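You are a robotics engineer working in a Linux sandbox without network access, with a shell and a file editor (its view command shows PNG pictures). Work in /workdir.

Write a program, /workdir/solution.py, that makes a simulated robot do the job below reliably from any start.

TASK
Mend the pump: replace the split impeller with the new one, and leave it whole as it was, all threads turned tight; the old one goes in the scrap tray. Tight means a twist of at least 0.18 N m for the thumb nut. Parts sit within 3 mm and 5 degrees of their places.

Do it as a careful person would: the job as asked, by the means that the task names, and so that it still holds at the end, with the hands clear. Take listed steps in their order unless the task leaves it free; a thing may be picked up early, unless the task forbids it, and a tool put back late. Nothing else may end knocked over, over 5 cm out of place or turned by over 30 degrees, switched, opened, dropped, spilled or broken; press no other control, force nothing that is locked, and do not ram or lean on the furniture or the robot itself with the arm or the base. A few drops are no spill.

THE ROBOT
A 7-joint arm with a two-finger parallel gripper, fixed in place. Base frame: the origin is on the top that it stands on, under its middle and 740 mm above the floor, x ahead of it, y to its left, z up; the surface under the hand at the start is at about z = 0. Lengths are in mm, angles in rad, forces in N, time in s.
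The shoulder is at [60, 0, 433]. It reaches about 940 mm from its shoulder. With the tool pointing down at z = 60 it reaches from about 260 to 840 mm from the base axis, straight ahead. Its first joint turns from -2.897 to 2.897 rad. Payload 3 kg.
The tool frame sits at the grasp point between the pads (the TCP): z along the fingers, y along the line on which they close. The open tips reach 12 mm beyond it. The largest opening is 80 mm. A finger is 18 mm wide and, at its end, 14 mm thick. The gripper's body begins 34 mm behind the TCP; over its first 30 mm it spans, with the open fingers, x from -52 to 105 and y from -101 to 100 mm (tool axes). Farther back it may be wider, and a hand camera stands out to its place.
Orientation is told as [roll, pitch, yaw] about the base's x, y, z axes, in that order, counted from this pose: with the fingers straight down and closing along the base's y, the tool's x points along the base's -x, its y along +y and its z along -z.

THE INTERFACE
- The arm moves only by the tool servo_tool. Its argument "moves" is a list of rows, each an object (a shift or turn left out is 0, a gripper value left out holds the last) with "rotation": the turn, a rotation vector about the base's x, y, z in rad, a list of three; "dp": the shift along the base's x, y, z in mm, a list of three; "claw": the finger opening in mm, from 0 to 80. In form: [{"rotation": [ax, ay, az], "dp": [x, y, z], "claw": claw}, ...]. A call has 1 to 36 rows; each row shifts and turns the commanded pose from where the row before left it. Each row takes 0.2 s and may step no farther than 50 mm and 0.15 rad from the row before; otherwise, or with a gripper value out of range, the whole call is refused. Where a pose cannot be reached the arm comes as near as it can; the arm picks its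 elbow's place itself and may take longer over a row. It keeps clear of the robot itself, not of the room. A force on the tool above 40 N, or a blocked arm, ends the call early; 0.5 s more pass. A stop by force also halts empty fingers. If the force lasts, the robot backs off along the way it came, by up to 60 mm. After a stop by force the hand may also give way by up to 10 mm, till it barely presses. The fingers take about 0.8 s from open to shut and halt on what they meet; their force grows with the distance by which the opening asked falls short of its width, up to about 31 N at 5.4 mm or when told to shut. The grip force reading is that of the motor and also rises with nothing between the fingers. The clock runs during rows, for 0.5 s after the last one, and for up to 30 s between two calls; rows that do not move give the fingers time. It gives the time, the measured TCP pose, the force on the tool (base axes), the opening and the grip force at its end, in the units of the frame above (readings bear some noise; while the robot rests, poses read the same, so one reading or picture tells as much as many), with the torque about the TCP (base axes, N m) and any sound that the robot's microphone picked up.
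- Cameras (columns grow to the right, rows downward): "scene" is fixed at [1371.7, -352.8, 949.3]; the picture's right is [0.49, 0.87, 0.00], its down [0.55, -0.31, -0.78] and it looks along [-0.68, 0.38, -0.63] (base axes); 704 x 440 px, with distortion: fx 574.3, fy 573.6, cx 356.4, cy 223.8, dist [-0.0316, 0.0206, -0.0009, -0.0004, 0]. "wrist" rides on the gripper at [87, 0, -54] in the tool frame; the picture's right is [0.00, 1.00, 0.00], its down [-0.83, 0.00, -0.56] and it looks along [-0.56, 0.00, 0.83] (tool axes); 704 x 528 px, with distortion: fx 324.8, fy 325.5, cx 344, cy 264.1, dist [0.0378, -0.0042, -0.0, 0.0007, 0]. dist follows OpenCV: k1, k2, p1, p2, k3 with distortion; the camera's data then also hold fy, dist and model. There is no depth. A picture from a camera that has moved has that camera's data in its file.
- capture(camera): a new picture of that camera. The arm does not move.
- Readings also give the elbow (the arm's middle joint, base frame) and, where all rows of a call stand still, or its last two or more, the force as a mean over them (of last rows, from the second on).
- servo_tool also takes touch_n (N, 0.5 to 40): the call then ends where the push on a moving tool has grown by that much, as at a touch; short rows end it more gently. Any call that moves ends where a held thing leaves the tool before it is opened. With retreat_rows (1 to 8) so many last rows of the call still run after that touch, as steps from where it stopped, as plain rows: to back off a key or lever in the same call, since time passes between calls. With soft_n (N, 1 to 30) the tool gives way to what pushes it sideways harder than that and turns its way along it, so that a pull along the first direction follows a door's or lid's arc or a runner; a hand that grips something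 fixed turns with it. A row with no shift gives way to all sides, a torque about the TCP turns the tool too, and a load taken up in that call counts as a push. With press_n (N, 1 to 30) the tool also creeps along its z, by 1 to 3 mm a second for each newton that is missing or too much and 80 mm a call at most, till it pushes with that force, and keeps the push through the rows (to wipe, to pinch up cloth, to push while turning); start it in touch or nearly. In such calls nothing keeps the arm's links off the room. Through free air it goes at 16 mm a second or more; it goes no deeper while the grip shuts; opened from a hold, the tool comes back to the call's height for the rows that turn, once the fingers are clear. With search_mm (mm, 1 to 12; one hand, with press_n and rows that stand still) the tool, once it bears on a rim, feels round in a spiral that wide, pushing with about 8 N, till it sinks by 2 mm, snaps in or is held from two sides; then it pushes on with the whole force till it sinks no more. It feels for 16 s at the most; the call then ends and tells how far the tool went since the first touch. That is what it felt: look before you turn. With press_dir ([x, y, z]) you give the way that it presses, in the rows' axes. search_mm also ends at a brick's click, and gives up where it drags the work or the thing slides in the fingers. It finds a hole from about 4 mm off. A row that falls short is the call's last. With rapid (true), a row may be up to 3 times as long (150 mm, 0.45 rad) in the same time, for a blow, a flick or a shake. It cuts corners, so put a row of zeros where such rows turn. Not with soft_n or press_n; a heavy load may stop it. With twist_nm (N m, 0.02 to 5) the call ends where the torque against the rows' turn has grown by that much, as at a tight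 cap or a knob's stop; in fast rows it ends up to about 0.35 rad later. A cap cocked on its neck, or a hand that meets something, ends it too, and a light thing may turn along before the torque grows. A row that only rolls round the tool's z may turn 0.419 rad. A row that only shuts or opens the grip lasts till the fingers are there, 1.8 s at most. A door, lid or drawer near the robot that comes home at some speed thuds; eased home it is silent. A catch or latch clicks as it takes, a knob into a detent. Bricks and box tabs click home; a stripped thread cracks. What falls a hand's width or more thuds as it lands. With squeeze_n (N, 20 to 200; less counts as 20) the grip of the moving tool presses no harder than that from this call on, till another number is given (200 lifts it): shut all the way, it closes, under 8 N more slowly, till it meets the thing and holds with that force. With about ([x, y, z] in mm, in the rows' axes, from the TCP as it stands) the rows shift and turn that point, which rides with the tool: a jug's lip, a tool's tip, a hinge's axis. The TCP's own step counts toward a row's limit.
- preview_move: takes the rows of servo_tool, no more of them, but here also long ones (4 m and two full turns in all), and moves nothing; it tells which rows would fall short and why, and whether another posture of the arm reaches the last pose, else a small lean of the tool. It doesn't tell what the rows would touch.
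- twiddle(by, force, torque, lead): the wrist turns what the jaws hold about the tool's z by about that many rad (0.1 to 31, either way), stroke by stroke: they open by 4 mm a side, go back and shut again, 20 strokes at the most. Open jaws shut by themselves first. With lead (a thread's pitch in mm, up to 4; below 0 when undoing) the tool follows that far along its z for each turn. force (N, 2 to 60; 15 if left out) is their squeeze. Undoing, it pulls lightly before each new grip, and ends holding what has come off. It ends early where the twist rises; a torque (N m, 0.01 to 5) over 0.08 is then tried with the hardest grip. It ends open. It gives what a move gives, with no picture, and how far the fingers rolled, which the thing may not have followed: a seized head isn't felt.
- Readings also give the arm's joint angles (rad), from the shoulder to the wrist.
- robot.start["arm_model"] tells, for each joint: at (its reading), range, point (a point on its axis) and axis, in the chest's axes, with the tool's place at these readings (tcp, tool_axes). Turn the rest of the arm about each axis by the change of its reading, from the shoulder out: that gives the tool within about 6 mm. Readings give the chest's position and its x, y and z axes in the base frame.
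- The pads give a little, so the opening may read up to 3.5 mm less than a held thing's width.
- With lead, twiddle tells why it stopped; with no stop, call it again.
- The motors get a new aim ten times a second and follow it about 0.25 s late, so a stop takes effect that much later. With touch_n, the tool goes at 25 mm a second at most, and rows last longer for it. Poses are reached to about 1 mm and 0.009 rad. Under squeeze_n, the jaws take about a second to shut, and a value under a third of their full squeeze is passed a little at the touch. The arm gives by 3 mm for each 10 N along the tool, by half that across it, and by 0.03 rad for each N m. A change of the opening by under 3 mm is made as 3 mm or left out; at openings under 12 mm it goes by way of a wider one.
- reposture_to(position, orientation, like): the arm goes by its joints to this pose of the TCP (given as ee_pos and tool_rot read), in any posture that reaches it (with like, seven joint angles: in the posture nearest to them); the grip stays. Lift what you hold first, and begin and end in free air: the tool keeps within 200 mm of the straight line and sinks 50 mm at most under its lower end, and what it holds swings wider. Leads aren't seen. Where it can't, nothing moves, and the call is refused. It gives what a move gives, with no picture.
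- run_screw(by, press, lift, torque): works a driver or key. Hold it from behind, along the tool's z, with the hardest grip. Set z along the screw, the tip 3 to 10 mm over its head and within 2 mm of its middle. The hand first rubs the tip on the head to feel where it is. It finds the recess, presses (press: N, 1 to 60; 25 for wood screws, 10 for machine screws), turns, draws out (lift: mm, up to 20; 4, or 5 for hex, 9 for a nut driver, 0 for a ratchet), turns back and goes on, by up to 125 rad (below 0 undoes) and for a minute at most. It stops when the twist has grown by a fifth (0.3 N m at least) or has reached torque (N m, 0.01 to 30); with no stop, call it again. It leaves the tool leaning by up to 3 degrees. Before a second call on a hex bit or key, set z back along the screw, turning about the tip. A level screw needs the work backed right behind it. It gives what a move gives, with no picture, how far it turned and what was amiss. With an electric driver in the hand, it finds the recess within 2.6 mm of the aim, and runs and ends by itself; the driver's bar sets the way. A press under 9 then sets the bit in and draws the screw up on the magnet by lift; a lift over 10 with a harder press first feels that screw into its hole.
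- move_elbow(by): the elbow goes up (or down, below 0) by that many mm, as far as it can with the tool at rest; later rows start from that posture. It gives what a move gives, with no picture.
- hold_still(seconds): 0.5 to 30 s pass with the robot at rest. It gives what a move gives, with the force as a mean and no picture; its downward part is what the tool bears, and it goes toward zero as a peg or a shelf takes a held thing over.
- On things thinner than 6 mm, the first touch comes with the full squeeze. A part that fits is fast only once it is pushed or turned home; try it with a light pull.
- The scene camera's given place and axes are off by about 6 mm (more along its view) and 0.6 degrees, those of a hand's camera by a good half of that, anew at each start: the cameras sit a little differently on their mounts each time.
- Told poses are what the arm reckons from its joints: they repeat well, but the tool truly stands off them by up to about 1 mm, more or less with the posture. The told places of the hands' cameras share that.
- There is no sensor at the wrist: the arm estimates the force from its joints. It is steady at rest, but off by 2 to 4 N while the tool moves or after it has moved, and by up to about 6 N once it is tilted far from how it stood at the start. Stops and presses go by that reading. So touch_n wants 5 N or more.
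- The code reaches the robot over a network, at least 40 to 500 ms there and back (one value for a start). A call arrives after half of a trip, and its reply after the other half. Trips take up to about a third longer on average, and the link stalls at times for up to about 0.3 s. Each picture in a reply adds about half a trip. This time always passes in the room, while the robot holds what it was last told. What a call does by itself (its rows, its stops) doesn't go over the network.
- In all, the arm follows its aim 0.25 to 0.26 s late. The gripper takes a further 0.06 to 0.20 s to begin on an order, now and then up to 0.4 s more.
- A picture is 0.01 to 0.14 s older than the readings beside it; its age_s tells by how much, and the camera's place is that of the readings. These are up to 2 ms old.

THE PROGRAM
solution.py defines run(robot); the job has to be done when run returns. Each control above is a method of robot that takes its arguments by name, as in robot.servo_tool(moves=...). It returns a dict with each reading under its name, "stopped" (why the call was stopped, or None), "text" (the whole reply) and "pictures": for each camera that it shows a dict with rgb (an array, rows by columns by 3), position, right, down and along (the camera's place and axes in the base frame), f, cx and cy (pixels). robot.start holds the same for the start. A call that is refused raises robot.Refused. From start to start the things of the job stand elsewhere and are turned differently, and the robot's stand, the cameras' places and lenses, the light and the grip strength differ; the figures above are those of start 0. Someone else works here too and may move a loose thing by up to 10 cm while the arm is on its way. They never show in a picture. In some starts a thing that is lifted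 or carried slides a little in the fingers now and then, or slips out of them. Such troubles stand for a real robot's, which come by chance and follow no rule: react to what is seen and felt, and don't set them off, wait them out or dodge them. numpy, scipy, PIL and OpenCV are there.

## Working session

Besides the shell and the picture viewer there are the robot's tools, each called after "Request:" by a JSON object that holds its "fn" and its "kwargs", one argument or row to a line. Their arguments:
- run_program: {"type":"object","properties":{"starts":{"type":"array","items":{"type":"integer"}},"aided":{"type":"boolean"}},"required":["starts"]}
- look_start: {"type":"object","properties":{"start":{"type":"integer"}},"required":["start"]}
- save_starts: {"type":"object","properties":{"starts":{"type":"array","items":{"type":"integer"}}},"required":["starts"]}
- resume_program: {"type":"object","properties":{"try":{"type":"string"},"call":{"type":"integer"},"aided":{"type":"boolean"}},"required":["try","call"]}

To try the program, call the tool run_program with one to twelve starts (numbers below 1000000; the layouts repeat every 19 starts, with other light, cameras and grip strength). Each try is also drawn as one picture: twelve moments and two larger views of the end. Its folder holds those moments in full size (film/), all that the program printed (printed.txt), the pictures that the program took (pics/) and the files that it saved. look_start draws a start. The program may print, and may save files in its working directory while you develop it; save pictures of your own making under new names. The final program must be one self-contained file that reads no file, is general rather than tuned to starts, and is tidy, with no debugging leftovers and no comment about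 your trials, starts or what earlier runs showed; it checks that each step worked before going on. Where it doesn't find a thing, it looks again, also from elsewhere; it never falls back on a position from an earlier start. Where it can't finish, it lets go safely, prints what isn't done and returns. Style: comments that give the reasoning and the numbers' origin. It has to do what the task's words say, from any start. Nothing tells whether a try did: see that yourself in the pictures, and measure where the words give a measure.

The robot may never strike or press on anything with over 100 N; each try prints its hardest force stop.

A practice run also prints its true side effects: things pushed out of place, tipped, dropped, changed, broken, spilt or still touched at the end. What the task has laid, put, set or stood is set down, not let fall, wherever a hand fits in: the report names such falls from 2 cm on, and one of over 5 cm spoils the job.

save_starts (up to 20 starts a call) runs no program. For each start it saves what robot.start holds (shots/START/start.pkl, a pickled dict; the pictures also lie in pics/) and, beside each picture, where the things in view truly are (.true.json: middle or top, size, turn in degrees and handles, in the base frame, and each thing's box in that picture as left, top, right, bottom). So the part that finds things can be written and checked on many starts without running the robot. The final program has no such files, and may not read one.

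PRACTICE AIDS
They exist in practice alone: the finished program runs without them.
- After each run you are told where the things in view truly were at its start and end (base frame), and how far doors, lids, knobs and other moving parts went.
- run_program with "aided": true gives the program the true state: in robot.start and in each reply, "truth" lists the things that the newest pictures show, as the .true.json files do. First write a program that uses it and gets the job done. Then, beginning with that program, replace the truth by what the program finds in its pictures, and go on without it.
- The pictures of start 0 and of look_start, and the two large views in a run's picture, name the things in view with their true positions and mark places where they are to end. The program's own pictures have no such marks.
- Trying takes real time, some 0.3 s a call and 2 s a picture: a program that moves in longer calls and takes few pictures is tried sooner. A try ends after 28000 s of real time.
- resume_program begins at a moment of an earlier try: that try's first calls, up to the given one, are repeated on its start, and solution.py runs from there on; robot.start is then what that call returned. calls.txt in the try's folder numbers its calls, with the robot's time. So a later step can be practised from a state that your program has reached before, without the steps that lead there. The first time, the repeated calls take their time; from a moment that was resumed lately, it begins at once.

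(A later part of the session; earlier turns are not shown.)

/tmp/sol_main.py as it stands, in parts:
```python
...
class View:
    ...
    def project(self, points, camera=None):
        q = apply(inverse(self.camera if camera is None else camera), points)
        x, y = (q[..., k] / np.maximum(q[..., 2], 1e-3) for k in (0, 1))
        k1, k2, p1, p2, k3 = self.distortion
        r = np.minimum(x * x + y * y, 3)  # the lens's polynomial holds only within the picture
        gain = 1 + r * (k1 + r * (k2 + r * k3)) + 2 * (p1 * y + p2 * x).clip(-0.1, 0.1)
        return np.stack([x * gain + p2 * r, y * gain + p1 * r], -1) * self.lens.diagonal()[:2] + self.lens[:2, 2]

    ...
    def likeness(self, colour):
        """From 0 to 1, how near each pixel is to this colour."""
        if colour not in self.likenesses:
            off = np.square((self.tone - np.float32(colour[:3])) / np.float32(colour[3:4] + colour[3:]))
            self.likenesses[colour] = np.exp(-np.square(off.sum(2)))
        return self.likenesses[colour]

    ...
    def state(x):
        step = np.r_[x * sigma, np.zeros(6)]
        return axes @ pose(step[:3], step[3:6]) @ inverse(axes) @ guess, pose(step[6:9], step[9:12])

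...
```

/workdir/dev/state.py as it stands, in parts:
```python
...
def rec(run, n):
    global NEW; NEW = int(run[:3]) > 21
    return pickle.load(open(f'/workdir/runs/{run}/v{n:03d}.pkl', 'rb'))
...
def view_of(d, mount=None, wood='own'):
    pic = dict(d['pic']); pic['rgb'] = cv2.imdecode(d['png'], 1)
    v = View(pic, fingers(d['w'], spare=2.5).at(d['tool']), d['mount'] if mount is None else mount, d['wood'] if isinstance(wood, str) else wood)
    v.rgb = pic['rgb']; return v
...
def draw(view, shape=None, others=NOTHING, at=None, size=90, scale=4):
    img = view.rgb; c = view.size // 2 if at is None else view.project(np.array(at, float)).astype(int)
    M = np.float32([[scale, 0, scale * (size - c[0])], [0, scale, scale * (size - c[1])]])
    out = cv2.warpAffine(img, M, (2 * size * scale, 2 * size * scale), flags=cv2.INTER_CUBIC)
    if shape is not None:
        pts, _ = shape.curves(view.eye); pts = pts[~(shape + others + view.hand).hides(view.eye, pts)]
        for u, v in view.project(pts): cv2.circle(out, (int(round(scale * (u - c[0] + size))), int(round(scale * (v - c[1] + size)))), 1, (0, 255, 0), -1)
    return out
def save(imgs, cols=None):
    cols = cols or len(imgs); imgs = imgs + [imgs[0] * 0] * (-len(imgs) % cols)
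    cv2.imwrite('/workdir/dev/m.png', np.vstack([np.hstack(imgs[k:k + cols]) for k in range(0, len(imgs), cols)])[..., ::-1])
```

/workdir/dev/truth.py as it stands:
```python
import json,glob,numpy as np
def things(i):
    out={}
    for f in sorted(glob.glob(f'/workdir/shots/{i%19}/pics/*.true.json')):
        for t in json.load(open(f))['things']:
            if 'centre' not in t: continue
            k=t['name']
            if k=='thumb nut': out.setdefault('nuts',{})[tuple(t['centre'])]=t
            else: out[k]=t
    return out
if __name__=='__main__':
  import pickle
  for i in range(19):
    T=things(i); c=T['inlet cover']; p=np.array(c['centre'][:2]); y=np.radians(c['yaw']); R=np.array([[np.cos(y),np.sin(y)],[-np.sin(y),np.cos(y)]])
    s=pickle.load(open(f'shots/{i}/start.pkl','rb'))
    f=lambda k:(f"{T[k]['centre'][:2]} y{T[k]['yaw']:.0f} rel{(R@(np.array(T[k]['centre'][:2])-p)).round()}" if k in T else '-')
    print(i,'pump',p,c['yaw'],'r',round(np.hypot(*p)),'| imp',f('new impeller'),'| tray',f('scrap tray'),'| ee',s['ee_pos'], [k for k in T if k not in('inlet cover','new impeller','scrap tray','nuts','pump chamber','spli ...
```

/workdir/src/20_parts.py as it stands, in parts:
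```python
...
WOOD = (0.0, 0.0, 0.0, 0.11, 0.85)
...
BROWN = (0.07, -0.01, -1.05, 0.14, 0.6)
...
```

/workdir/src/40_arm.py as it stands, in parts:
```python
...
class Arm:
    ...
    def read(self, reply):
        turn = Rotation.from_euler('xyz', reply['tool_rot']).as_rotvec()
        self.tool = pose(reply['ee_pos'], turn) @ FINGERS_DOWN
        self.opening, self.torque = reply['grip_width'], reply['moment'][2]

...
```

```bash
cd /workdir; ls runs | grep 026; for s in 41 46 48 49 50 52 42; do echo == $s; grep -n "TROUBLE\|TEST DROP\|^ *SPOT" runs/026_start$s/log.txt | sed 's/: */: /' | cut -c1-200 | head -40; done
```

```text
026_start40
026_start41
026_start42
026_start43
026_start45
026_start46
026_start47
026_start48
026_start49
026_start50
026_start52
026_start53
== 41
24: SPOT scrap tray views 8 fallen False -> True [218.6 660.8  -1.5] yaw 91.7 tilt 0.0 cpu 1.8 | T [221.0, 657.0, 15.0] yaw 91.0 tilt 0
25: SPOT new impeller views 8 fallen False -> True [ 80.9 552.4  -0.1] yaw 10.7 tilt 0.0 cpu 2.0 | T [82.0, 553.0, 11.0] yaw -170.0 tilt 0
89: TEST DROP thumb nut at [240.3 406.  172.6]
90: !! TROUBLE test drop
103: SPOT thumb nut views 4 fallen True -> True [259.5 464.2  32.7] yaw -180.0 tilt 179.5 cpu 3.9 | T [261.0, 463.0, 16.0] yaw 94.0 tilt 180 | T [145.0, 451.0, 118.0] yaw 45.0 tilt 0
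201: TEST DROP inlet cover at [ 30.6 375.7 107.8]
202: !! TROUBLE test drop
215: SPOT inlet cover views 4 fallen True -> True [ 29.9 375.1   0.1] yaw 60.5 tilt 0.0 cpu 9.0 | T [30.0, 375.0, 11.0] yaw 60.0 tilt 0
281: TEST DROP split impeller at [164.3 543.1 159.3]
282: !! TROUBLE test drop
295: SPOT split impeller views 4 fallen True -> False  cpu 5.6 | T [178.0, 536.0, 21.0] yaw 20.0 tilt 0
304: SPOT split impeller views 4 fallen True -> False  cpu 6.9 | T [178.0, 536.0, 21.0] yaw 20.0 tilt 0
313: SPOT split impeller views 4 fallen True -> False  cpu 6.5 | T [178.0, 536.0, 21.0] yaw 20.0 tilt 0
322: SPOT split impeller views 4 fallen True -> False  cpu 7.6 | T [178.0, 536.0, 21.0] yaw 20.0 tilt 0
331: SPOT split impeller views 4 fallen True -> False  cpu 5.9 | T [178.0, 536.0, 21.0] yaw 20.0 tilt 0
340: SPOT split impeller views 4 fallen True -> False  cpu 7.7 | T [178.0, 536.0, 21.0] yaw 20.0 tilt 0
350: SPOT split impeller views 4 fallen True -> False  cpu 7.1 | T [178.0, 536.0, 21.0] yaw 20.0 tilt 0
351: !! TROUBLE the split impeller cannot be found
364: SPOT split impeller views 4 fallen True -> False  cpu 7.5 | T [178.0, 536.0, 21.0] yaw 20.0 tilt 0
373: SPOT split impeller views 4 fallen True -> False  cpu 8.6 | T [178.0, 536.0, 21.0] yaw 20.0 tilt 0
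382: SPOT split impeller views 4 fallen True -> False  cpu 7.6 | T [178.0, 536.0, 21.0] yaw 20.0 tilt 0
391: SPOT split impeller views 4 fallen True -> False  cpu 8.6
400: SPOT split impeller views 4 fallen True -> False  cpu 6.9 | T [178.0, 536.0, 21.0] yaw 20.0 tilt 0
409: SPOT split impeller views 4 fallen True -> False  cpu 7.1
419: SPOT split impeller views 4 fallen True -> False  cpu 8.1 | T [178.0, 536.0, 21.0] yaw 20.0 tilt 0
420: !! TROUBLE the split impeller cannot be found
433: SPOT split impeller views 4 fallen True -> False  cpu 6.5 | T [178.0, 536.0, 21.0] yaw 20.0 tilt 0
442: SPOT split impeller views 4 fallen True -> False  cpu 8.2 | T [178.0, 536.0, 21.0] yaw 20.0 tilt 0
451: SPOT split impeller views 4 fallen True -> False  cpu 6.3 | T [178.0, 536.0, 21.0] yaw 20.0 tilt 0
460: SPOT split impeller views 4 fallen True -> False  cpu 7.8 | T [178.0, 536.0, 21.0] yaw 20.0 tilt 0
469: SPOT split impeller views 4 fallen True -> False  cpu 6.1 | T [178.0, 536.0, 21.0] yaw 20.0 tilt 0
478: SPOT split impeller views 4 fallen True -> False  cpu 5.8 | T [178.0, 536.0, 21.0] yaw 20.0 tilt 0
488: SPOT split impeller views 4 fallen True -> False  cpu 6.0 | T [178.0, 536.0, 21.0] yaw 20.0 tilt 0
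489: !! TROUBLE the split impeller cannot be found
502: SPOT split impeller views 4 fallen True -> False  cpu 5.3 | T [178.0, 536.0, 21.0] yaw 20.0 tilt 0
511: SPOT split impeller views 4 fallen True -> False  cpu 7.3 | T [178.0, 536.0, 21.0] yaw 20.0 tilt 0
520: SPOT split impeller views 4 fallen True -> False  cpu 5.8 | T [178.0, 536.0, 21.0] yaw 20.0 tilt 0
529: SPOT split impeller views 4 fallen True -> False  cpu 7.1
538: SPOT split impeller views 4 fallen True -> False  cpu 5.5 | T [178.0, 536.0, 21.0] yaw 20.0 tilt 0
547: SPOT split impeller views 4 fallen True -> False  cpu 6.2
== 46
24: SPOT scrap tray views 8 fallen False -> True [681.8 250.4  -1.5] yaw 79.3 tilt 0.0 cpu 1.7 | T [683.0, 250.0, 15.0] yaw -99.0 tilt 0
25: SPOT new impeller views 8 fallen False -> True [481.5 300.   -0.4] yaw 12.3 tilt 0.0 cpu 2.1 | T [482.0, 300.0, 11.0] yaw 132.0 tilt 0
200: TEST DROP inlet cover at [405.6  55.2 107.5]
201: !! TROUBLE test drop
214: SPOT inlet cover views 4 fallen True -> True [405.2  54.8   5.3] yaw -109.0 tilt 179.8 cpu 9.5 | T [406.0, 55.0, 11.0] yaw -19.0 tilt 0
278: TEST DROP split impeller at [544.6 209.5 158.9]
279: !! TROUBLE test drop
292: SPOT split impeller views 4 fallen True -> False  cpu 5.8 | T [589.0, 215.0, 11.0] yaw -46.0 tilt 176
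301: SPOT split impeller views 4 fallen True -> False  cpu 6.5 | T [589.0, 215.0, 11.0] yaw -46.0 tilt 176
310: SPOT split impeller views 4 fallen True -> False  cpu 6.7 | T [589.0, 215.0, 11.0] yaw -46.0 tilt 176
319: SPOT split impeller views 4 fallen True -> False  cpu 6.9
328: SPOT split impeller views 4 fallen True -> False  cpu 6.5 | T [589.0, 215.0, 11.0] yaw -46.0 tilt 176
337: SPOT split impeller views 4 fallen True -> False  cpu 7.7
339: !! TROUBLE the arm did not get where it was sent (stopped in row 33: the force on the tool passed its limit at 40 N (the readings are from after the stop); the commanded pose is now the measured 
352: SPOT split impeller views 4 fallen True -> False  cpu 6.9 | T [589.0, 215.0, 11.0] yaw -46.0 tilt 176
361: SPOT split impeller views 4 fallen True -> False  cpu 8.6 | T [589.0, 215.0, 11.0] yaw -46.0 tilt 176
370: SPOT split impeller views 4 fallen True -> False  cpu 8.2 | T [589.0, 215.0, 11.0] yaw -46.0 tilt 176
379: SPOT split impeller views 4 fallen True -> False  cpu 8.3
388: SPOT split impeller views 4 fallen True -> False  cpu 7.5 | T [589.0, 215.0, 11.0] yaw -46.0 tilt 176
397: SPOT split impeller views 4 fallen True -> False  cpu 7.6
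399: !! TROUBLE the arm did not get where it was sent (stopped in row 33: the force on the tool passed its limit at 40 N (the readings are from after the stop); the commanded pose is now the measured 
412: SPOT split impeller views 4 fallen True -> False  cpu 7.4 | T [589.0, 215.0, 11.0] yaw -46.0 tilt 176
421: SPOT split impeller views 4 fallen True -> False  cpu 7.9 | T [589.0, 215.0, 11.0] yaw -46.0 tilt 176
430: SPOT split impeller views 4 fallen True -> False  cpu 8.5 | T [589.0, 215.0, 11.0] yaw -46.0 tilt 176
439: SPOT split impeller views 4 fallen True -> False  cpu 7.7
448: SPOT split impeller views 4 fallen True -> False  cpu 6.9 | T [589.0, 215.0, 11.0] yaw -46.0 tilt 176
457: SPOT split impeller views 4 fallen True -> False  cpu 6.7
459: !! TROUBLE the arm did not get where it was sent (stopped in row 33: the force on the tool passed its limit at 40 N (the readings are from after the stop); the commanded pose is now the measured 
472: SPOT split impeller views 4 fallen True -> False  cpu 6.3 | T [589.0, 215.0, 11.0] yaw -46.0 tilt 176
481: SPOT split impeller views 4 fallen True -> False  cpu 7.3 | T [589.0, 215.0, 11.0] yaw -46.0 tilt 176
490: SPOT split impeller views 4 fallen True -> False  cpu 6.4 | T [589.0, 215.0, 11.0] yaw -46.0 tilt 176
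499: SPOT split impeller views 4 fallen True -> False  cpu 6.4
508: SPOT split impeller views 4 fallen True -> False  cpu 6.1 | T [589.0, 215.0, 11.0] yaw -46.0 tilt 176
517: SPOT split impeller views 4 fallen True -> False  cpu 6.1
519: !! TROUBLE the arm did not get where it was sent (stopped in row 33: the force on the tool passed its limit at 40 N (the readings are from after the stop); the commanded pose is now the measured 
532: SPOT split impeller views 4 fallen True -> False  cpu 6.0 | T [589.0, 215.0, 11.0] yaw -46.0 tilt 176
541: SPOT split impeller views 4 fallen True -> False  cpu 6.4 | T [589.0, 215.0, 11.0] yaw -46.0 tilt 176
550: SPOT split impeller views 4 fallen True -> False  cpu 6.2 | T [589.0, 215.0, 11.0] yaw -46.0 tilt 176
559: SPOT split impeller views 4 fallen True -> False  cpu 6.6
568: SPOT split impeller views 4 fallen True -> False  cpu 6.1 | T [589.0, 215.0, 11.0] yaw -46.0 tilt 176
== 48
24: SPOT scrap tray views 8 fallen False -> True [770.4  23.9  -0.3] yaw 161.6 tilt 0.0 cpu 1.6 | T [770.0, 21.0, 15.0] yaw 162.0 tilt 0
25: SPOT new impeller views 8 fallen False -> True [513.3 268.4   0.4] yaw 19.6 tilt 0.0 cpu 2.1 | T [513.0, 268.0, 11.0] yaw -40.0 tilt 0
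203: TEST DROP inlet cover at [648.2 145.8 160.2]
204: !! TROUBLE test drop
217: SPOT inlet cover views 4 fallen True -> True [648.2 145.4   5.5] yaw -107.9 tilt 179.5 cpu 9.6 | T [648.0, 145.0, 11.0] yaw -18.0 tilt 0
307: TEST DROP split impeller at [609.1 114.4 139. ]
308: !! TROUBLE test drop
321: SPOT split impeller views 4 fallen True -> False  cpu 5.7 | T [607.0, 105.0, 14.0] yaw -3.0 tilt 12
330: SPOT split impeller views 4 fallen True -> False  cpu 6.3 | T [607.0, 105.0, 14.0] yaw -3.0 tilt 12
339: SPOT split impeller views 4 fallen True -> False  cpu 6.9 | T [607.0, 105.0, 14.0] yaw -3.0 tilt 12
348: SPOT split impeller views 4 fallen True -> False  cpu 6.8 | T [607.0, 105.0, 14.0] yaw -3.0 tilt 12
357: SPOT split impeller views 4 fallen True -> False  cpu 5.7 | T [607.0, 105.0, 14.0] yaw -3.0 tilt 12
366: SPOT split impeller views 4 fallen True -> False  cpu 7.0 | T [607.0, 105.0, 14.0] yaw -3.0 tilt 12
368: !! TROUBLE the arm did not get where it was sent (stopped in row 33: the force on the tool passed its limit at 44 N (the readings are from after the stop); the commanded pose is now the measured 
381: SPOT split impeller views 4 fallen True -> False  cpu 6.9 | T [607.0, 105.0, 14.0] yaw -3.0 tilt 12
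390: SPOT split impeller views 4 fallen True -> False  cpu 8.5 | T [607.0, 105.0, 14.0] yaw -3.0 tilt 12
399: SPOT split impeller views 4 fallen True -> False  cpu 7.9 | T [607.0, 105.0, 14.0] yaw -3.0 tilt 12
408: SPOT split impeller views 4 fallen True -> False  cpu 8.9 | T [607.0, 105.0, 14.0] yaw -3.0 tilt 12
417: SPOT split impeller views 4 fallen True -> False  cpu 6.7 | T [607.0, 105.0, 14.0] yaw -3.0 tilt 12
426: SPOT split impeller views 4 fallen True -> False  cpu 8.0 | T [607.0, 105.0, 14.0] yaw -3.0 tilt 12
428: !! TROUBLE the arm did not get where it was sent (stopped in row 33: the force on the tool passed its limit at 40 N (the readings are from after the stop); the commanded pose is now the measured 
441: SPOT split impeller views 4 fallen True -> False  cpu 7.4 | T [607.0, 105.0, 14.0] yaw -3.0 tilt 12
450: SPOT split impeller views 4 fallen True -> False  cpu 8.2 | T [607.0, 105.0, 14.0] yaw -3.0 tilt 12
459: SPOT split impeller views 4 fallen True -> False  cpu 7.8 | T [607.0, 105.0, 14.0] yaw -3.0 tilt 12
468: SPOT split impeller views 4 fallen True -> False  cpu 8.5 | T [607.0, 105.0, 14.0] yaw -3.0 tilt 12
477: SPOT split impeller views 4 fallen True -> False  cpu 6.3 | T [607.0, 105.0, 14.0] yaw -3.0 tilt 12
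486: SPOT split impeller views 4 fallen True -> False  cpu 7.4 | T [607.0, 105.0, 14.0] yaw -3.0 tilt 12
488: !! TROUBLE the arm did not get where it was sent (stopped in row 33: the force on the tool passed its limit at 40 N (the readings are from after the stop); the commanded pose is now the measured 
501: SPOT split impeller views 4 fallen True -> False  cpu 6.8 | T [607.0, 105.0, 14.0] yaw -3.0 tilt 12
510: SPOT split impeller views 4 fallen True -> False  cpu 7.1 | T [607.0, 105.0, 14.0] yaw -3.0 tilt 12
519: SPOT split impeller views 4 fallen True -> False  cpu 7.3 | T [607.0, 105.0, 14.0] yaw -3.0 tilt 12
528: SPOT split impeller views 4 fallen True -> False  cpu 6.5 | T [607.0, 105.0, 14.0] yaw -3.0 tilt 12
537: SPOT split impeller views 4 fallen True -> False  cpu 5.2 | T [607.0, 105.0, 14.0] yaw -3.0 tilt 12
546: SPOT split impeller views 4 fallen True -> False  cpu 6.2 | T [607.0, 105.0, 14.0] yaw -3.0 tilt 12
548: !! TROUBLE the arm did not get where it was sent (stopped in row 33: the force on the tool passed its limit at 41 N (the readings are from after the stop); the commanded pose is now the measured 
561: SPOT split impeller views 4 fallen True -> False  cpu 6.6 | T [607.0, 105.0, 14.0] yaw -3.0 tilt 12
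570: SPOT split impeller views 4 fallen True -> False  cpu 6.4 | T [607.0, 105.0, 14.0] yaw -3.0 tilt 12
579: SPOT split impeller views 4 fallen True -> False  cpu 6.5 | T [607.0, 105.0, 14.0] yaw -3.0 tilt 12
588: SPOT split impeller views 4 fallen True -> False  cpu 6.2 | T [607.0, 105.0, 14.0] yaw -3.0 tilt 12
597: SPOT split impeller views 4 fallen True -> False  cpu 5.7 | T [607.0, 105.0, 14.0] yaw -3.0 tilt 12
== 49
24: SPOT scrap tray views 8 fallen False -> True [613.7 205.6  -0.8] yaw 121.6 tilt 0.0 cpu 1.8 | T [614.0, 205.0, 15.0] yaw -59.0 tilt 0
25: SPOT new impeller views 8 fallen False -> True [570.5  55.1  -0.1] yaw 16.8 tilt 0.0 cpu 2.0 | T [571.0, 55.0, 11.0] yaw 77.0 tilt 0
89: TEST DROP thumb nut at [449.7   4.9 117.6]
90: !! TROUBLE test drop
103: SPOT thumb nut views 4 fallen True -> True [450.1   3.9  -0.6] yaw -0.0 tilt 0.0 cpu 3.1 | T [450.0, 4.0, 16.0] yaw -160.0 tilt 0 | T [422.0, 117.0, 118.0] yaw 0.0 tilt 0
171: TEST DROP thumb nut at [507.6  19.  172.8]
172: !! TROUBLE test drop
185: SPOT thumb nut views 4 fallen True -> True [506.1  19.3  -0.5] yaw -0.0 tilt 0.0 cpu 3.4 | T [450.0, 4.0, 16.0] yaw -160.0 tilt 0 | T [506.0, 19.0, 16.0] yaw -166.0 tilt 0
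428: TEST DROP inlet cover at [384.5 -70.2  44.8]
429: !! TROUBLE test drop
442: SPOT inlet cover views 4 fallen True -> True [384.5 -69.9   5.7] yaw -130.4 tilt 179.8 cpu 11.4 | T [385.0, -70.0, 11.0] yaw -41.0 tilt 0
450: !! TROUBLE there is no room to take the inlet cover
463: SPOT inlet cover views 4 fallen True -> True [384.6 -69.9   5.3] yaw -130.5 tilt 179.7 cpu 11.7 | T [385.0, -70.0, 11.0] yaw -41.0 tilt 0
471: !! TROUBLE there is no room to take the inlet cover
484: SPOT inlet cover views 4 fallen True -> True [384.5 -70.    5.8] yaw -130.4 tilt 179.8 cpu 10.9 | T [385.0, -70.0, 11.0] yaw -41.0 tilt 0
492: !! TROUBLE there is no room to take the inlet cover
505: SPOT inlet cover views 4 fallen True -> True [384.5 -70.    5.5] yaw -130.4 tilt 179.8 cpu 11.4 | T [385.0, -70.0, 11.0] yaw -41.0 tilt 0
513: !! TROUBLE there is no room to take the inlet cover
526: SPOT inlet cover views 4 fallen True -> True [384.4 -70.    5.6] yaw -130.5 tilt 179.6 cpu 11.4 | T [385.0, -70.0, 11.0] yaw -41.0 tilt 0
534: !! TROUBLE there is no room to take the inlet cover
547: SPOT inlet cover views 4 fallen True -> True [384.5 -70.    5.5] yaw -130.4 tilt 179.7 cpu 11.6 | T [385.0, -70.0, 11.0] yaw -41.0 tilt 0
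555: !! TROUBLE there is no room to take the inlet cover
568: SPOT inlet cover views 4 fallen True -> True [384.6 -69.9   5.3] yaw -130.5 tilt 179.7 cpu 10.0 | T [385.0, -70.0, 11.0] yaw -41.0 tilt 0
576: !! TROUBLE there is no room to take the inlet cover
== 50
24: SPOT scrap tray views 8 fallen False -> True [698.9 153.7  -0.2] yaw 0.2 tilt 0.0 cpu 1.6 | T [700.0, 155.0, 15.0] yaw 0.0 tilt 0
25: SPOT new impeller views 8 fallen False -> True [515.6 198.9  -0.6] yaw 43.6 tilt 0.0 cpu 2.2 | T [516.0, 199.0, 11.0] yaw -76.0 tilt 0
207: TEST DROP inlet cover at [635.6  19.9 125.7]
208: !! TROUBLE test drop
221: SPOT inlet cover views 4 fallen True -> True [635.4  19.5   5.6] yaw -110.2 tilt 179.8 cpu 12.1 | T [636.0, 19.0, 11.0] yaw -20.0 tilt 0
435: !! TROUBLE there is no room to take the inlet cover
448: SPOT inlet cover views 4 fallen True -> True [635.3  19.6   5.9] yaw -110.2 tilt 179.8 cpu 12.1 | T [636.0, 19.0, 11.0] yaw -20.0 tilt 0
463: !! TROUBLE there is no room to take the inlet cover
476: SPOT inlet cover views 4 fallen True -> True [635.2  19.5   5.6] yaw -110.1 tilt 179.7 cpu 14.4 | T [636.0, 19.0, 11.0] yaw -20.0 tilt 0
491: !! TROUBLE there is no room to take the inlet cover
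504: SPOT inlet cover views 4 fallen True -> True [635.3  19.4   5.4] yaw -110.1 tilt 179.7 cpu 14.0 | T [636.0, 19.0, 11.0] yaw -20.0 tilt 0
519: !! TROUBLE there is no room to take the inlet cover
532: SPOT inlet cover views 4 fallen True -> True [635.3  19.4  -0.1] yaw 159.9 tilt 0.0 cpu 13.5 | T [636.0, 19.0, 11.0] yaw -20.0 tilt 0
574: TEST DROP inlet cover at [479.4  88.2 146.4]
575: !! TROUBLE test drop
588: SPOT inlet cover views 4 fallen True -> True [599.1 -46.5  21. ] yaw -17.9 tilt 179.6 cpu 10.4 | T [600.0, -46.0, 11.0] yaw -18.0 tilt 180
639: SPOT inlet cover views 1 fallen False -> False  cpu 0.5 | T [612.0, 70.0, 11.0] yaw 162.0 tilt 180
640: !! TROUBLE the inlet cover is not where it was put
653: SPOT inlet cover views 4 fallen True -> True [612.   70.7  21. ] yaw 161.9 tilt 179.7 cpu 13.3 | T [612.0, 70.0, 11.0] yaw 162.0 tilt 180
694: TEST DROP inlet cover at [620.   15.2 119.7]
695: !! TROUBLE test drop
708: SPOT inlet cover views 4 fallen True -> True [596.5  54.1  21.1] yaw 26.9 tilt 179.7 cpu 12.4 | T [596.0, 54.0, 11.0] yaw 27.0 tilt 180
766: SPOT inlet cover views 1 fallen False -> False  cpu 0.4 | T [634.0, 33.0, 16.0] yaw 92.0 tilt 130
767: !! TROUBLE the inlet cover is not where it was put
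== 52
24: SPOT scrap tray views 8 fallen False -> True [681.8 -14.2  -0.4] yaw 0.7 tilt 0.0 cpu 1.6 | T [683.0, -16.0, 15.0] yaw -178.0 tilt 0
25: SPOT new impeller views 8 fallen False -> True [620.7 106.6   0. ] yaw 0.8 tilt 0.0 cpu 2.2 | T [621.0, 107.0, 11.0] yaw -60.0 tilt 0
196: TEST DROP inlet cover at [487.5  24.4 160.9]
197: !! TROUBLE test drop
210: SPOT inlet cover views 4 fallen True -> True [482.8  33.9   5.9] yaw 74.7 tilt 179.5 cpu 9.2 | T [483.0, 35.0, 11.0] yaw -15.0 tilt 0
263: TEST DROP pump chamber at [491.4  40.5 162.3]
264: !! TROUBLE test drop
277: SPOT pump chamber views 4 fallen True -> True [523.7  61.4  13.1] yaw -20.5 tilt 19.4 cpu 31.5 | T [534.0, 59.0, 23.0] yaw -21.0 tilt 19
519: !! TROUBLE there is no room to take the inlet cover
532: SPOT inlet cover views 4 fallen True -> True [482.6  33.8   6. ] yaw 74.6 tilt 179.8 cpu 12.4 | T [483.0, 34.0, 11.0] yaw -15.0 tilt 0
540: !! TROUBLE there is no room to take the inlet cover
553: SPOT inlet cover views 4 fallen True -> True [482.6  33.9   6.1] yaw 74.6 tilt 179.2 cpu 11.8 | T [483.0, 34.0, 11.0] yaw -15.0 tilt 0
561: !! TROUBLE there is no room to take the inlet cover
574: SPOT inlet cover views 4 fallen True -> True [482.7  33.8   6. ] yaw 74.7 tilt 179.5 cpu 11.5 | T [483.0, 34.0, 11.0] yaw -15.0 tilt 0
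582: !! TROUBLE there is no room to take the inlet cover
595: SPOT inlet cover views 4 fallen True -> True [482.5  33.8   6.2] yaw 74.6 tilt 179.7 cpu 10.5 | T [483.0, 34.0, 11.0] yaw -15.0 tilt 0
603: !! TROUBLE there is no room to take the inlet cover
616: SPOT inlet cover views 4 fallen True -> True [482.6  33.8   5.9] yaw 74.6 tilt 179.7 cpu 10.5 | T [483.0, 34.0, 11.0] yaw -15.0 tilt 0
624: !! TROUBLE there is no room to take the inlet cover
637: SPOT inlet cover views 4 fallen True -> True [482.6  33.8   5.8] yaw 74.7 tilt 179.5 cpu 10.4 | T [483.0, 34.0, 11.0] yaw -15.0 tilt 0
645: !! TROUBLE there is no room to take the inlet cover
658: SPOT inlet cover views 4 fallen True -> True [482.5  33.7   6.2] yaw 74.6 tilt 179.6 cpu 10.2 | T [483.0, 34.0, 11.0] yaw -15.0 tilt 0
666: !! TROUBLE there is no room to take the inlet cover
== 42
24: SPOT scrap tray views 8 fallen False -> True [372.9 505.2  -1.2] yaw 91.0 tilt 0.0 cpu 1.7 | T [373.0, 506.0, 15.0] yaw 91.0 tilt 0
25: SPOT new impeller views 8 fallen False -> True [254.6 560.6  -0. ] yaw 38.8 tilt 0.0 cpu 1.9 | T [255.0, 562.0, 11.0] yaw -81.0 tilt 0
326: TEST DROP new impeller at [215.7 509.5 164.9]
327: !! TROUBLE test drop
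340: SPOT new impeller views 4 fallen True -> True [215.2 508.9   9.6] yaw 43.5 tilt 0.0 cpu 8.3 | T [216.0, 510.0, 21.0] yaw -77.0 tilt 0
410: !! TROUBLE there is no free way for the hand
415: !! TROUBLE there is no free way for the hand
420: !! TROUBLE there is no free way for the hand
425: !! TROUBLE there is no free way for the hand
430: !! TROUBLE there is no free way for the hand
435: !! TROUBLE there is no free way for the hand
440: !! TROUBLE there is no free way for the hand
```

```bash
cd /workdir; cat dev/load.py; sed -n 283,295p runs/026_start41/log.txt | cut -c1-200; sed -n 322,341p runs/026_start46/log.txt | cut -c1-330; sed -n 360,369p runs/026_start48/log.txt | cut -c1-330;  sed -n 395,416p runs/026_start42/log.txt | cut -c1-260
```

```text
import sys,glob,pickle,json,time
sys.path.insert(0,'/workdir/dev')
for _f in sorted(glob.glob('/workdir/src/[1-8]*.py')): exec(compile(open(_f).read(),_f,'exec'))
from truth import things
np.set_printoptions(precision=2,suppress=True,linewidth=200)
def tool_of(r): return pose(r['ee_pos'],Rotation.from_euler('xyz',r['tool_rot']).as_rotvec())@FINGERS_DOWN
def true_pose(t): return upright(*t['centre'][:2],yaw=t['yaw']*DEG)
def survey_files(): return sorted(glob.glob('/workdir/runs/01[456]_start*/survey.pkl'),key=lambda f:int(f.split('start')[1].split('/')[0])%19)
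def load_survey(f,mount=np.eye(4)):
    d=pickle.load(open(f,'rb')); n=int(f.split('start')[1].split('/')[0]); T={}
    for l in d['log']:
        for t in l['truth']:
            if 'centre' in t: T[t['name']]=t
    return n,d,[View(l['pic'],fingers(l['w'],2.5).at(l['tool']),mount) for l in d['log']],T
back_off(split impeller) call 161 t 404.9
  >162  1 [0. 0. 0.]  -> [164.2, 543.1, 159.3] [0.007, 0.003, -1.848] w 31.0 F [-0.4, 0.8, -0.1] Mz -0.04 q3 0.096 q7 -2.967
  >163  5 [ 0.   0.  20.7] {'touch_n': 20} -> [163.8, 543.4, 179.7] [0.007, 0.003, -1.848] w 31.0 F [-0.2, 0.4, -1.8] Mz 0.01 q3 0.112 q7 -2.971
search(split impeller) call 163 t 408.2
  >164  7 [ 0.8 -0.4  0.3]  -> [165.0, 542.8, 179.7] [-0.005, -0.003, -1.806] w 31.0 F [-0.4, 0.1, 0.3] Mz 0.08 q3 0.131 q7 -3.026
  LOOK 31 (call 165) T: split impeller [178.0, 536.0] z [10.0, 32.0] yaw 20.0 tilt 0
  >166  18 [-0.4  0.2  0.3]  -> [165.0, 543.0, 180.2] [0.0, 0.002, 2.951] w 31.0 F [-0.8, 0.1, -1.6] Mz 0.06 q3 -0.155 q7 -1.665
  LOOK 32 (call 167) T: split impeller [178.0, 536.0] z [10.0, 32.0] yaw 20.0 tilt 0
  >168  18 [-0.4  0.  -0.2]  -> [165.0, 542.6, 180.3] [0.005, -0.002, 1.382] w 31.0 F [-0.2, 0.6, 0.6] Mz 0.09 q3 -0.442 q7 -0.288
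  LOOK 33 (call 169) T: split impeller [178.0, 536.0] z [10.0, 32.0] yaw 20.0 tilt 0
  >170  18 [-0.4  0.4 -0.3]  -> [164.9, 543.4, 179.9] [-0.007, 0.005, -0.169] w 31.0 F [-0.8, 0.0, -0.9] Mz 0.0 q3 -0.737 q7 1.079
  LOOK 34 (call 171) T: split impeller [178.0, 536.0] z [10.0, 32.0] yaw 20.0 tilt 0
  SPOT split impeller views 4 fallen True -> False  cpu 5.6 | T [178.0, 536.0, 21.0] yaw 20.0 tilt 0
  >194  18 [0.6 0.6 0.4]  -> [413.4, 509.4, 380.5] [0.002, 0.0, 0.969] w 31.0 F [-0.2, -0.4, 1.1] Mz -0.08 q3 0.077 q7 0.01
  LOOK 46 (call 195) T: pump leaflet [429.0, 446.0] z [0.0, 265.0] yaw 2.0 tilt 0
  >196  18 [-1.   0.7 -0.5]  -> [412.3, 510.9, 380.4] [-0.005, -0.001, 2.529] w 31.0 F [-1.3, 0.8, 1.0] Mz 0.08 q3 0.264 q7 -1.51
  LOOK 47 (call 197) T: pump leaflet [429.0, 446.0] z [0.0, 265.0] yaw 2.0 tilt 0
  >198  18 [ 0.1 -0.8 -0.4]  -> [412.3, 509.8, 379.7] [0.002, 0.007, -2.215] w 31.0 F [-0.7, 0.0, 1.4] Mz 0.14 q3 0.405 q7 -3.016
  LOOK 48 (call 199) T: pump leaflet [429.0, 446.0] z [0.0, 265.0] yaw 2.0 tilt 0
  SPOT split impeller views 4 fallen True -> False  cpu 6.5 | T [589.0, 215.0, 11.0] yaw -46.0 tilt 176
  >200  33 [ 128.3 -901.5    0.3]  -> [540.7, -391.7, 379.5] [0.004, -0.002, 2.414] w 31.0 F [1.0, 0.9, 1.1] Mz 0.18 q3 -0.379 q7 -3.173
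  LOOK 49 (call 201) T: thumb nut [501.0, 54.0] z [0.0, 32.0] yaw -156.0 tilt 0
  >202  18 [-0.1  0.   0.5]  -> [540.7, -392.0, 380.3] [-0.004, 0.0, 0.886] w 31.0 F [-0.8, 1.3, 1.6] Mz 0.08 q3 -0.529 q7 -1.684
  LOOK 50 (call 203) T: thumb nut [501.0, 54.0] z [0.0, 32.0] yaw -156.0 tilt 0
  >204  18 [-0.1  0.3 -0.3]  -> [541.0, -391.7, 380.3] [0.004, -0.005, -0.684] w 31.0 F [-1.0, -0.3, 1.6] Mz 0.12 q3 -0.787 q7 -0.192
  LOOK 51 (call 205) T: thumb nut [501.0, 54.0] z [0.0, 32.0] yaw -156.0 tilt 0
  >206  18 [-0.4  0.  -0.3]  -> [540.7, -391.4, 379.6] [-0.002, 0.0, -2.233] w 31.0 F [-2.0, -1.4, 0.9] Mz 0.05 q3 -1.037 q7 1.258
  LOOK 52 (call 207) T: thumb nut [501.0, 54.0] z [0.0, 32.0] yaw -156.0 tilt 0
  SPOT split impeller views 4 fallen True -> False  cpu 7.7
  >208  36 [-371.6 1001.7    0.4]  -> [342.6, 547.9, 379.7] [0.009, 0.012, -0.478] w 31.0 F [-0.1, -4.8, 2.3] Mz 0.14 q3 -0.311 q7 1.499 ## stopped in row 33: the force on the tool passed its limit at 40 N (the readings are from after the stop); the commanded pose is now the measured one
  !! TROUBLE the arm did not get where it was sent (stopped in row 33: the force on the tool passed its limit at 40 N (the readings are from after the stop); the commanded pose is now the measured one)
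back_off(split impeller) call 208 t 539.5
  >209  1 [0. 0. 0.]  -> [343.3, 547.7, 379.8] [0.009, 0.008, -0.471] w 31.0 F [-1.3, -3.2, 1.7] Mz 0.14 q3 -0.311 q7 1.496
  >204  18 [ 0.  -0.5  0.7]  -> [500.2, -436.7, 379.8] [0.0, -0.001, -0.791] w 31.0 F [-1.2, 0.8, 0.6] Mz -0.05 q3 -0.464 q7 -0.091
  LOOK 50 (call 205) T: thumb nut [500.0, 4.0] z [0.0, 32.0] yaw -158.0 tilt 0
  >206  18 [-0.3 -0.2  0.2]  -> [500.0, -436.8, 380.1] [0.0, 0.002, 0.791] w 31.0 F [-0.3, 1.0, 1.0] Mz 0.2 q3 -0.281 q7 -1.627
  LOOK 51 (call 207) T: thumb nut [500.0, 4.0] z [0.0, 32.0] yaw -158.0 tilt 0
  >208  18 [-0.1 -0.1 -0.1]  -> [500.1, -436.9, 379.8] [0.0, 0.0, 2.321] w 31.0 F [0.1, 1.3, 0.4] Mz 0.03 q3 -0.115 q7 -3.126
  LOOK 52 (call 209) T: thumb nut [500.0, 4.0] z [0.0, 32.0] yaw -158.0 tilt 0
  SPOT split impeller views 4 fallen True -> False  cpu 7.0 | T [607.0, 105.0, 14.0] yaw -3.0 tilt 12
  >210  36 [-271.8 1033.6    0.2]  -> [414.2, 506.6, 379.3] [-0.045, 0.014, -2.3] w 31.0 F [-0.5, -0.7, 0.0] Mz -0.13 q3 0.66 q7 -2.915 ## stopped in row 33: the force on the tool passed its limit at 44 N (the readings are from after the stop); the commanded pose is now the measured one
  !! TROUBLE the arm did not get where it was sent (stopped in row 33: the force on the tool passed its limit at 44 N (the readings are from after the stop); the commanded pose is now the measured one)
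back_off(split impeller) call 210 t 509.9
      >195  7 [  1.    0.2 -56.3]  -> [-54.8, 310.2, 43.8] [-0.019, 0.777, 2.325] w 12.6 F [0.9, 2.3, -0.9] Mz -0.14 q3 0.072 q7 0.007
      >196  7 [  0.2   0.2 -15.3] {'touch_n': 12} -> [-54.9, 310.7, 30.1] [-0.005, 0.777, 2.335] w 12.6 F [0.1, 2.9, 4.0] Mz 0.01 q3 0.072 q7 0.003
      let_go(new impeller) call 196 t 511.8
        >197  2 [0. 0. 1.]  -> [-54.8, 310.5, 29.8] [-0.005, 0.777, 2.335] w 30.6 F [-0.2, 3.3, -1.6] Mz 0.01 q3 0.072 q7 0.003
        >198  4 [-0.  0. 45.]  -> [-54.5, 309.5, 74.7] [-0.005, 0.777, 2.335] w 30.6 F [-2.6, 3.4, 0.9] Mz 0.0 q3 0.098 q7 -0.014
        LOOK 38 (call 199) T: new impeller [-55.0, 311.0] z [0.0, 22.0] yaw 39.0 tilt 0
        ~fit 0.84 moved [-0.4  0.3  0. ] [ 0.  -0.  -1.1]
        ~fit 0.85 moved [ 0. -0.  0.] [0. 0. 0.]
        ~fit 0.57 moved [ 0. -0.  0.] [-0.   0.  -1.2]
        ~fit 0.54 moved [0. 0. 0.] [-0.   0.   0.8]
      match(new impeller) -> [-55.4 310.3   0. ] yaw 159.0 tilt 0.0
  pick(new impeller, [6]) call 199 t 515.2
    reach(new impeller, .) call 199 t 515.2
      choose_grasp(new impeller) -> [ 0.   0.  26.6] yaw -90.0 tilt 180.0 w 14
      >200  1 [0. 0. 0.]  -> [-54.6, 309.5, 74.6] [-0.005, 0.777, 2.335] w 30.6 F [-2.5, 3.7, 1.0] Mz -0.01 q3 0.098 q7 -0.014
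      !! TROUBLE there is no free way for the hand
back_off(new impeller) call 200 t 517.7
  >201  1 [0. 0. 0.]  -> [-54.6, 309.5, 74.6] [-0.005, 0.777, 2.335] w 30.6 F [-2.5, 3.6, 1.0] Mz -0.01 q3 0.098 q7 -0.014
  >202  14 [ 0.  0. 70.] {'touch_n': 20} -> [-54.4, 310.1, 144.5] [-0.005, 0.777, 2.335] w 30.6 F [-2.9, 0.5, -0.5] Mz 0.04 q3 0.14 q7 -0.058
search(new impeller) call 202 t 524.8
  !! TROUBLE there is no free way for the hand
back_off(new impeller) call 202 t 524.8
```

```bash
cd /workdir; ls runs/026_start46 runs/026_start46/film | grep -v "^v" | head -40; cat runs/026_start46/printed.txt | head -30; grep -n "^ *>20[5-9]" runs/026_start46/calls.txt | head; sed -n 205,212p runs/026_start46/calls.txt | cut -c1-300
```

```text
runs/026_start46:
calls.txt
film
film.png
log.txt
pics
printed.txt
solution.py

runs/026_start46/film:
00_0s.png
01_51s.png
02_101s.png
03_147s.png
04_210s.png
05_343s.png
06_482s.png
07_757s.png
08_896s.png
09_1049s.png
10_1309s.png
11_1526s.png
TEST DROP inlet cover [406.  55. 108.]
! carry test drop
TEST DROP split impeller [545. 210. 159.]
! carry test drop
! search the arm did not get where it was sent (stopped in row 33: the force on the 
! search the arm did not get where it was sent (stopped in row 33: the force on the 
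! search the arm did not get where it was sent (stopped in row 33: the force on the 
! search the arm did not get where it was sent (stopped in row 33: the force on the 
! search the arm did not get where it was sent (stopped in row 33: the force on the 
! search the arm did not get where it was sent (stopped in row 33: the force on the 
! search the arm did not get where it was sent (stopped in row 33: the force on the 
Stopped, because the arm did not get where it was sent (stopped in row 33: the force on the tool passed its limit at 40 N (the readings are from after the stop); the commanded pose is now the measured one). Not done: put the split impeller in the tray; fit the new impeller; fit the pump chamber; fit the inlet cover; fit the thumb nut; fit the thumb nut; see that the pump is whole
205 519.7 s capture
206 524.1 s servo_tool
207 524.3 s capture
208 539.5 s servo_tool
209 540.4 s servo_tool
210 541.3 s servo_tool
211 546.9 s servo_tool
212 547.1 s capture
```

```bash
cd /workdir; cat > dev/a1.py <<'E'
exec(open('/workdir/dev/state.py').read())
ims=[]
for run,ns in (('026_start46',(45,46,47,48)),):
    for n in ns:
        v=view_of(rec(run,n)); ims.append(v.rgb)
save(ims,2)
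E
python3 dev/a1.py; ls shots | head -30; ls runs/026_start46/pics | head -3
```

```text
0
1
10
11
12
13
14
15
16
17
18
2
3
4
5
6
7
8
9
000_scene.json
000_scene.png
000_wrist.json
```

View /workdir/dev/m.png

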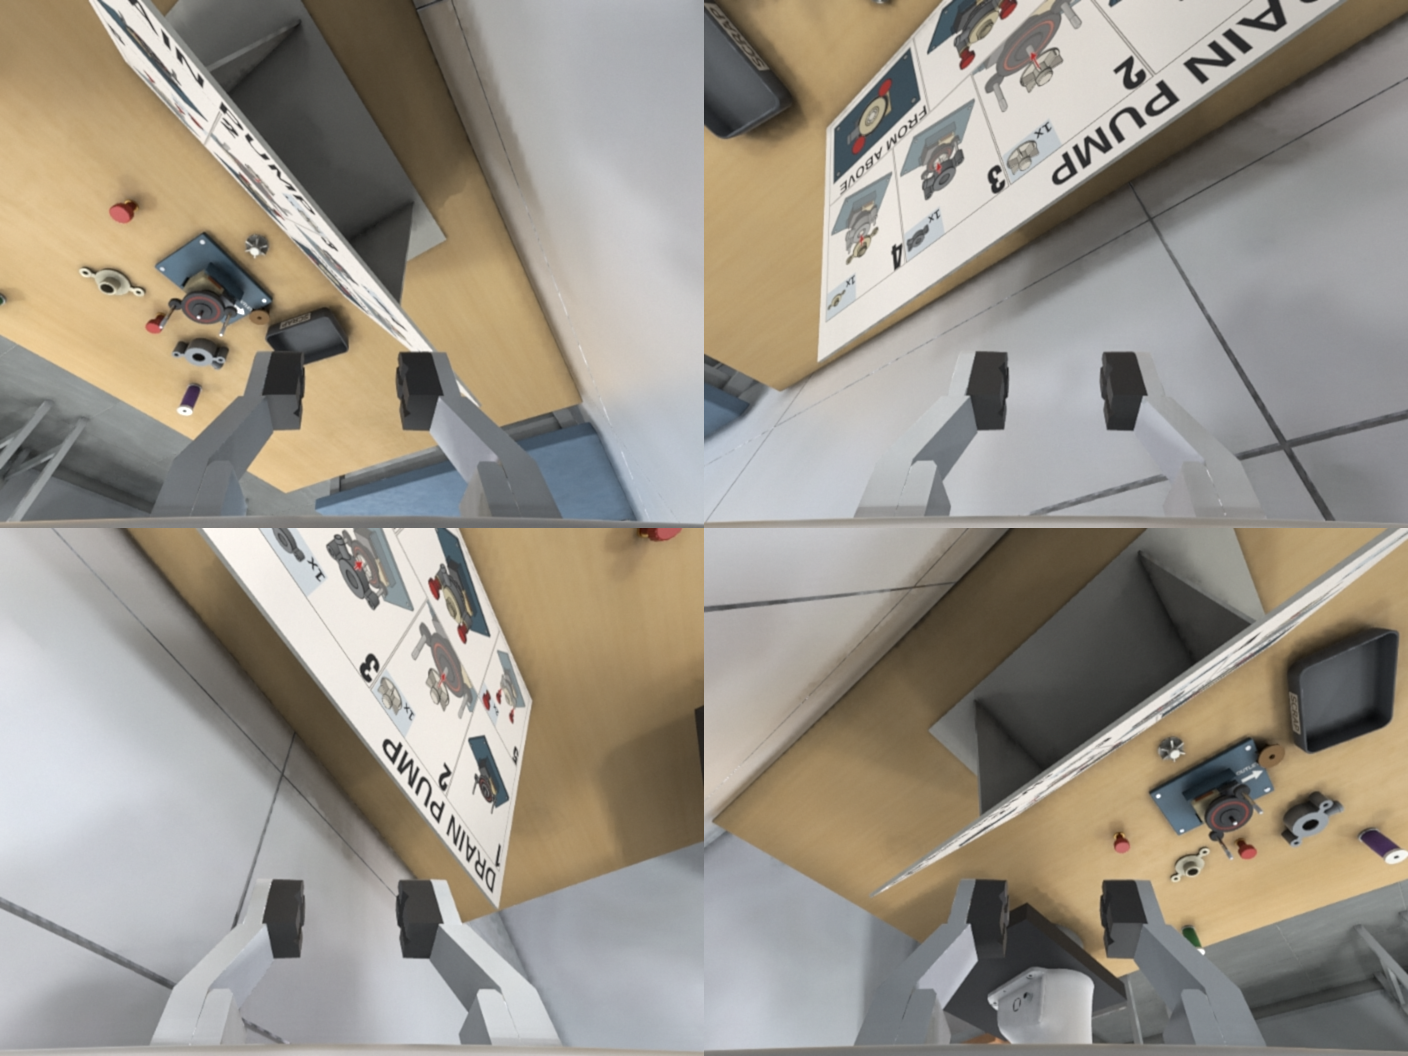

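```bash
cd /workdir; grep -n "LOOK\|SPOT split" runs/026_start46/log.txt | grep -B5 -m1 "SPOT split" | cut -c1-150; grep -n "LOOK\|SPOT split" runs/026_start48/log.txt | grep -B5 -m1 "SPOT split" | cut -c1-150; cat > dev/a2.py <<'E'
exec(open('/workdir/dev/state.py').read())
ims=[]
for run,n0,at in (('026_start41',31,(178,536,21)),('026_start46',29,(589,215,11)),('026_start48',29,(607,105,14))):
    for n in range(n0,n0+4):
        d=rec(run,n); v=view_of(d); ims.append(draw(v,at=at,size=55,scale=3))
        u,w=v.project(np.array(at,float)).astype(int)
        if 8<u<690 and 8<w<520:
            t=v.tone[w-10:w+11,u-10:u+11].reshape(-1,3); print(run,n,np.percentile(t,[15,50,85],axis=0).T.round(2).tolist(), 'wood',v.likeness(WOOD)[w-10:w+11,u-10:u+11].mean().round(2),'brown',v.likeness(BROWN)[w-10:w+11,u-10:u+11].mean().round(2))
save(ims,4)
E
python3 dev/a2.py
```

```text
267:      LOOK 28 (call 151) T: split impeller [500.0, 195.0] z [73.0, 95.0] yaw 0.0 tilt 0
285:  LOOK 29 (call 161) T: split impeller [589.0, 215.0] z [-1.0, 24.0] yaw -46.0 tilt 176
287:  LOOK 30 (call 163) T: split impeller [589.0, 215.0] z [-1.0, 24.0] yaw -46.0 tilt 176
289:  LOOK 31 (call 165) T: split impeller [589.0, 215.0] z [-1.0, 24.0] yaw -46.0 tilt 176
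291:  LOOK 32 (call 167) T: split impeller [589.0, 215.0] z [-1.0, 24.0] yaw -46.0 tilt 176
292:  SPOT split impeller views 4 fallen True -> False  cpu 5.8 | T [589.0, 215.0, 11.0] yaw -46.0 tilt 176
294:      LOOK 28 (call 151) T: split impeller [500.0, 145.0] z [73.0, 95.0] yaw 0.0 tilt 0
314:  LOOK 29 (call 163) T: split impeller [607.0, 105.0] z [-1.0, 30.0] yaw -3.0 tilt 12
316:  LOOK 30 (call 165) T: split impeller [607.0, 105.0] z [-1.0, 30.0] yaw -3.0 tilt 12
318:  LOOK 31 (call 167) T: split impeller [607.0, 105.0] z [-1.0, 30.0] yaw -3.0 tilt 12
320:  LOOK 32 (call 169) T: split impeller [607.0, 105.0] z [-1.0, 30.0] yaw -3.0 tilt 12
321:  SPOT split impeller views 4 fallen True -> False  cpu 5.7 | T [607.0, 105.0, 14.0] yaw -3.0 tilt 12
026_start41 31 [[0.06, 0.07, 0.09], [-0.06, -0.03, -0.02], [-1.4, -0.6, -0.38]] wood 0.33 brown 0.5
026_start41 32 [[0.06, 0.07, 0.08], [-0.03, -0.02, 0.01], [-0.82, -0.5, -0.36]] wood 0.47 brown 0.53
026_start41 33 [[0.04, 0.06, 0.07], [-0.03, -0.0, 0.05], [-1.38, -0.83, -0.47]] wood 0.27 brown 0.62
026_start41 34 [[0.02, 0.06, 0.08], [-0.05, -0.03, 0.05], [-1.67, -0.88, -0.49]] wood 0.22 brown 0.47
026_start46 29 [[0.07, 0.08, 0.09], [-0.06, -0.05, -0.03], [-0.85, -0.47, -0.46]] wood 0.32 brown 0.39
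026_start46 30 [[0.07, 0.08, 0.09], [-0.05, -0.04, -0.03], [-0.65, -0.44, -0.43]] wood 0.37 brown 0.38
026_start46 31 [[0.07, 0.07, 0.09], [-0.03, -0.02, -0.01], [-0.89, -0.36, -0.35]] wood 0.53 brown 0.29
026_start46 32 [[0.07, 0.08, 0.11], [-0.05, -0.04, -0.03], [-1.52, -0.44, -0.42]] wood 0.34 brown 0.36
026_start48 29 [[0.06, 0.07, 0.1], [-0.07, -0.03, -0.0], [-1.22, -0.71, -0.4]] wood 0.31 brown 0.62
026_start48 30 [[0.06, 0.07, 0.08], [-0.03, -0.01, 0.01], [-0.86, -0.44, -0.36]] wood 0.48 brown 0.48
026_start48 31 [[0.06, 0.07, 0.11], [-0.08, -0.04, -0.01], [-1.33, -0.67, -0.4]] wood 0.32 brown 0.53
026_start48 32 [[0.07, 0.08, 0.12], [-0.09, -0.05, -0.03], [-1.52, -1.04, -0.48]] wood 0.17 brown 0.6
```

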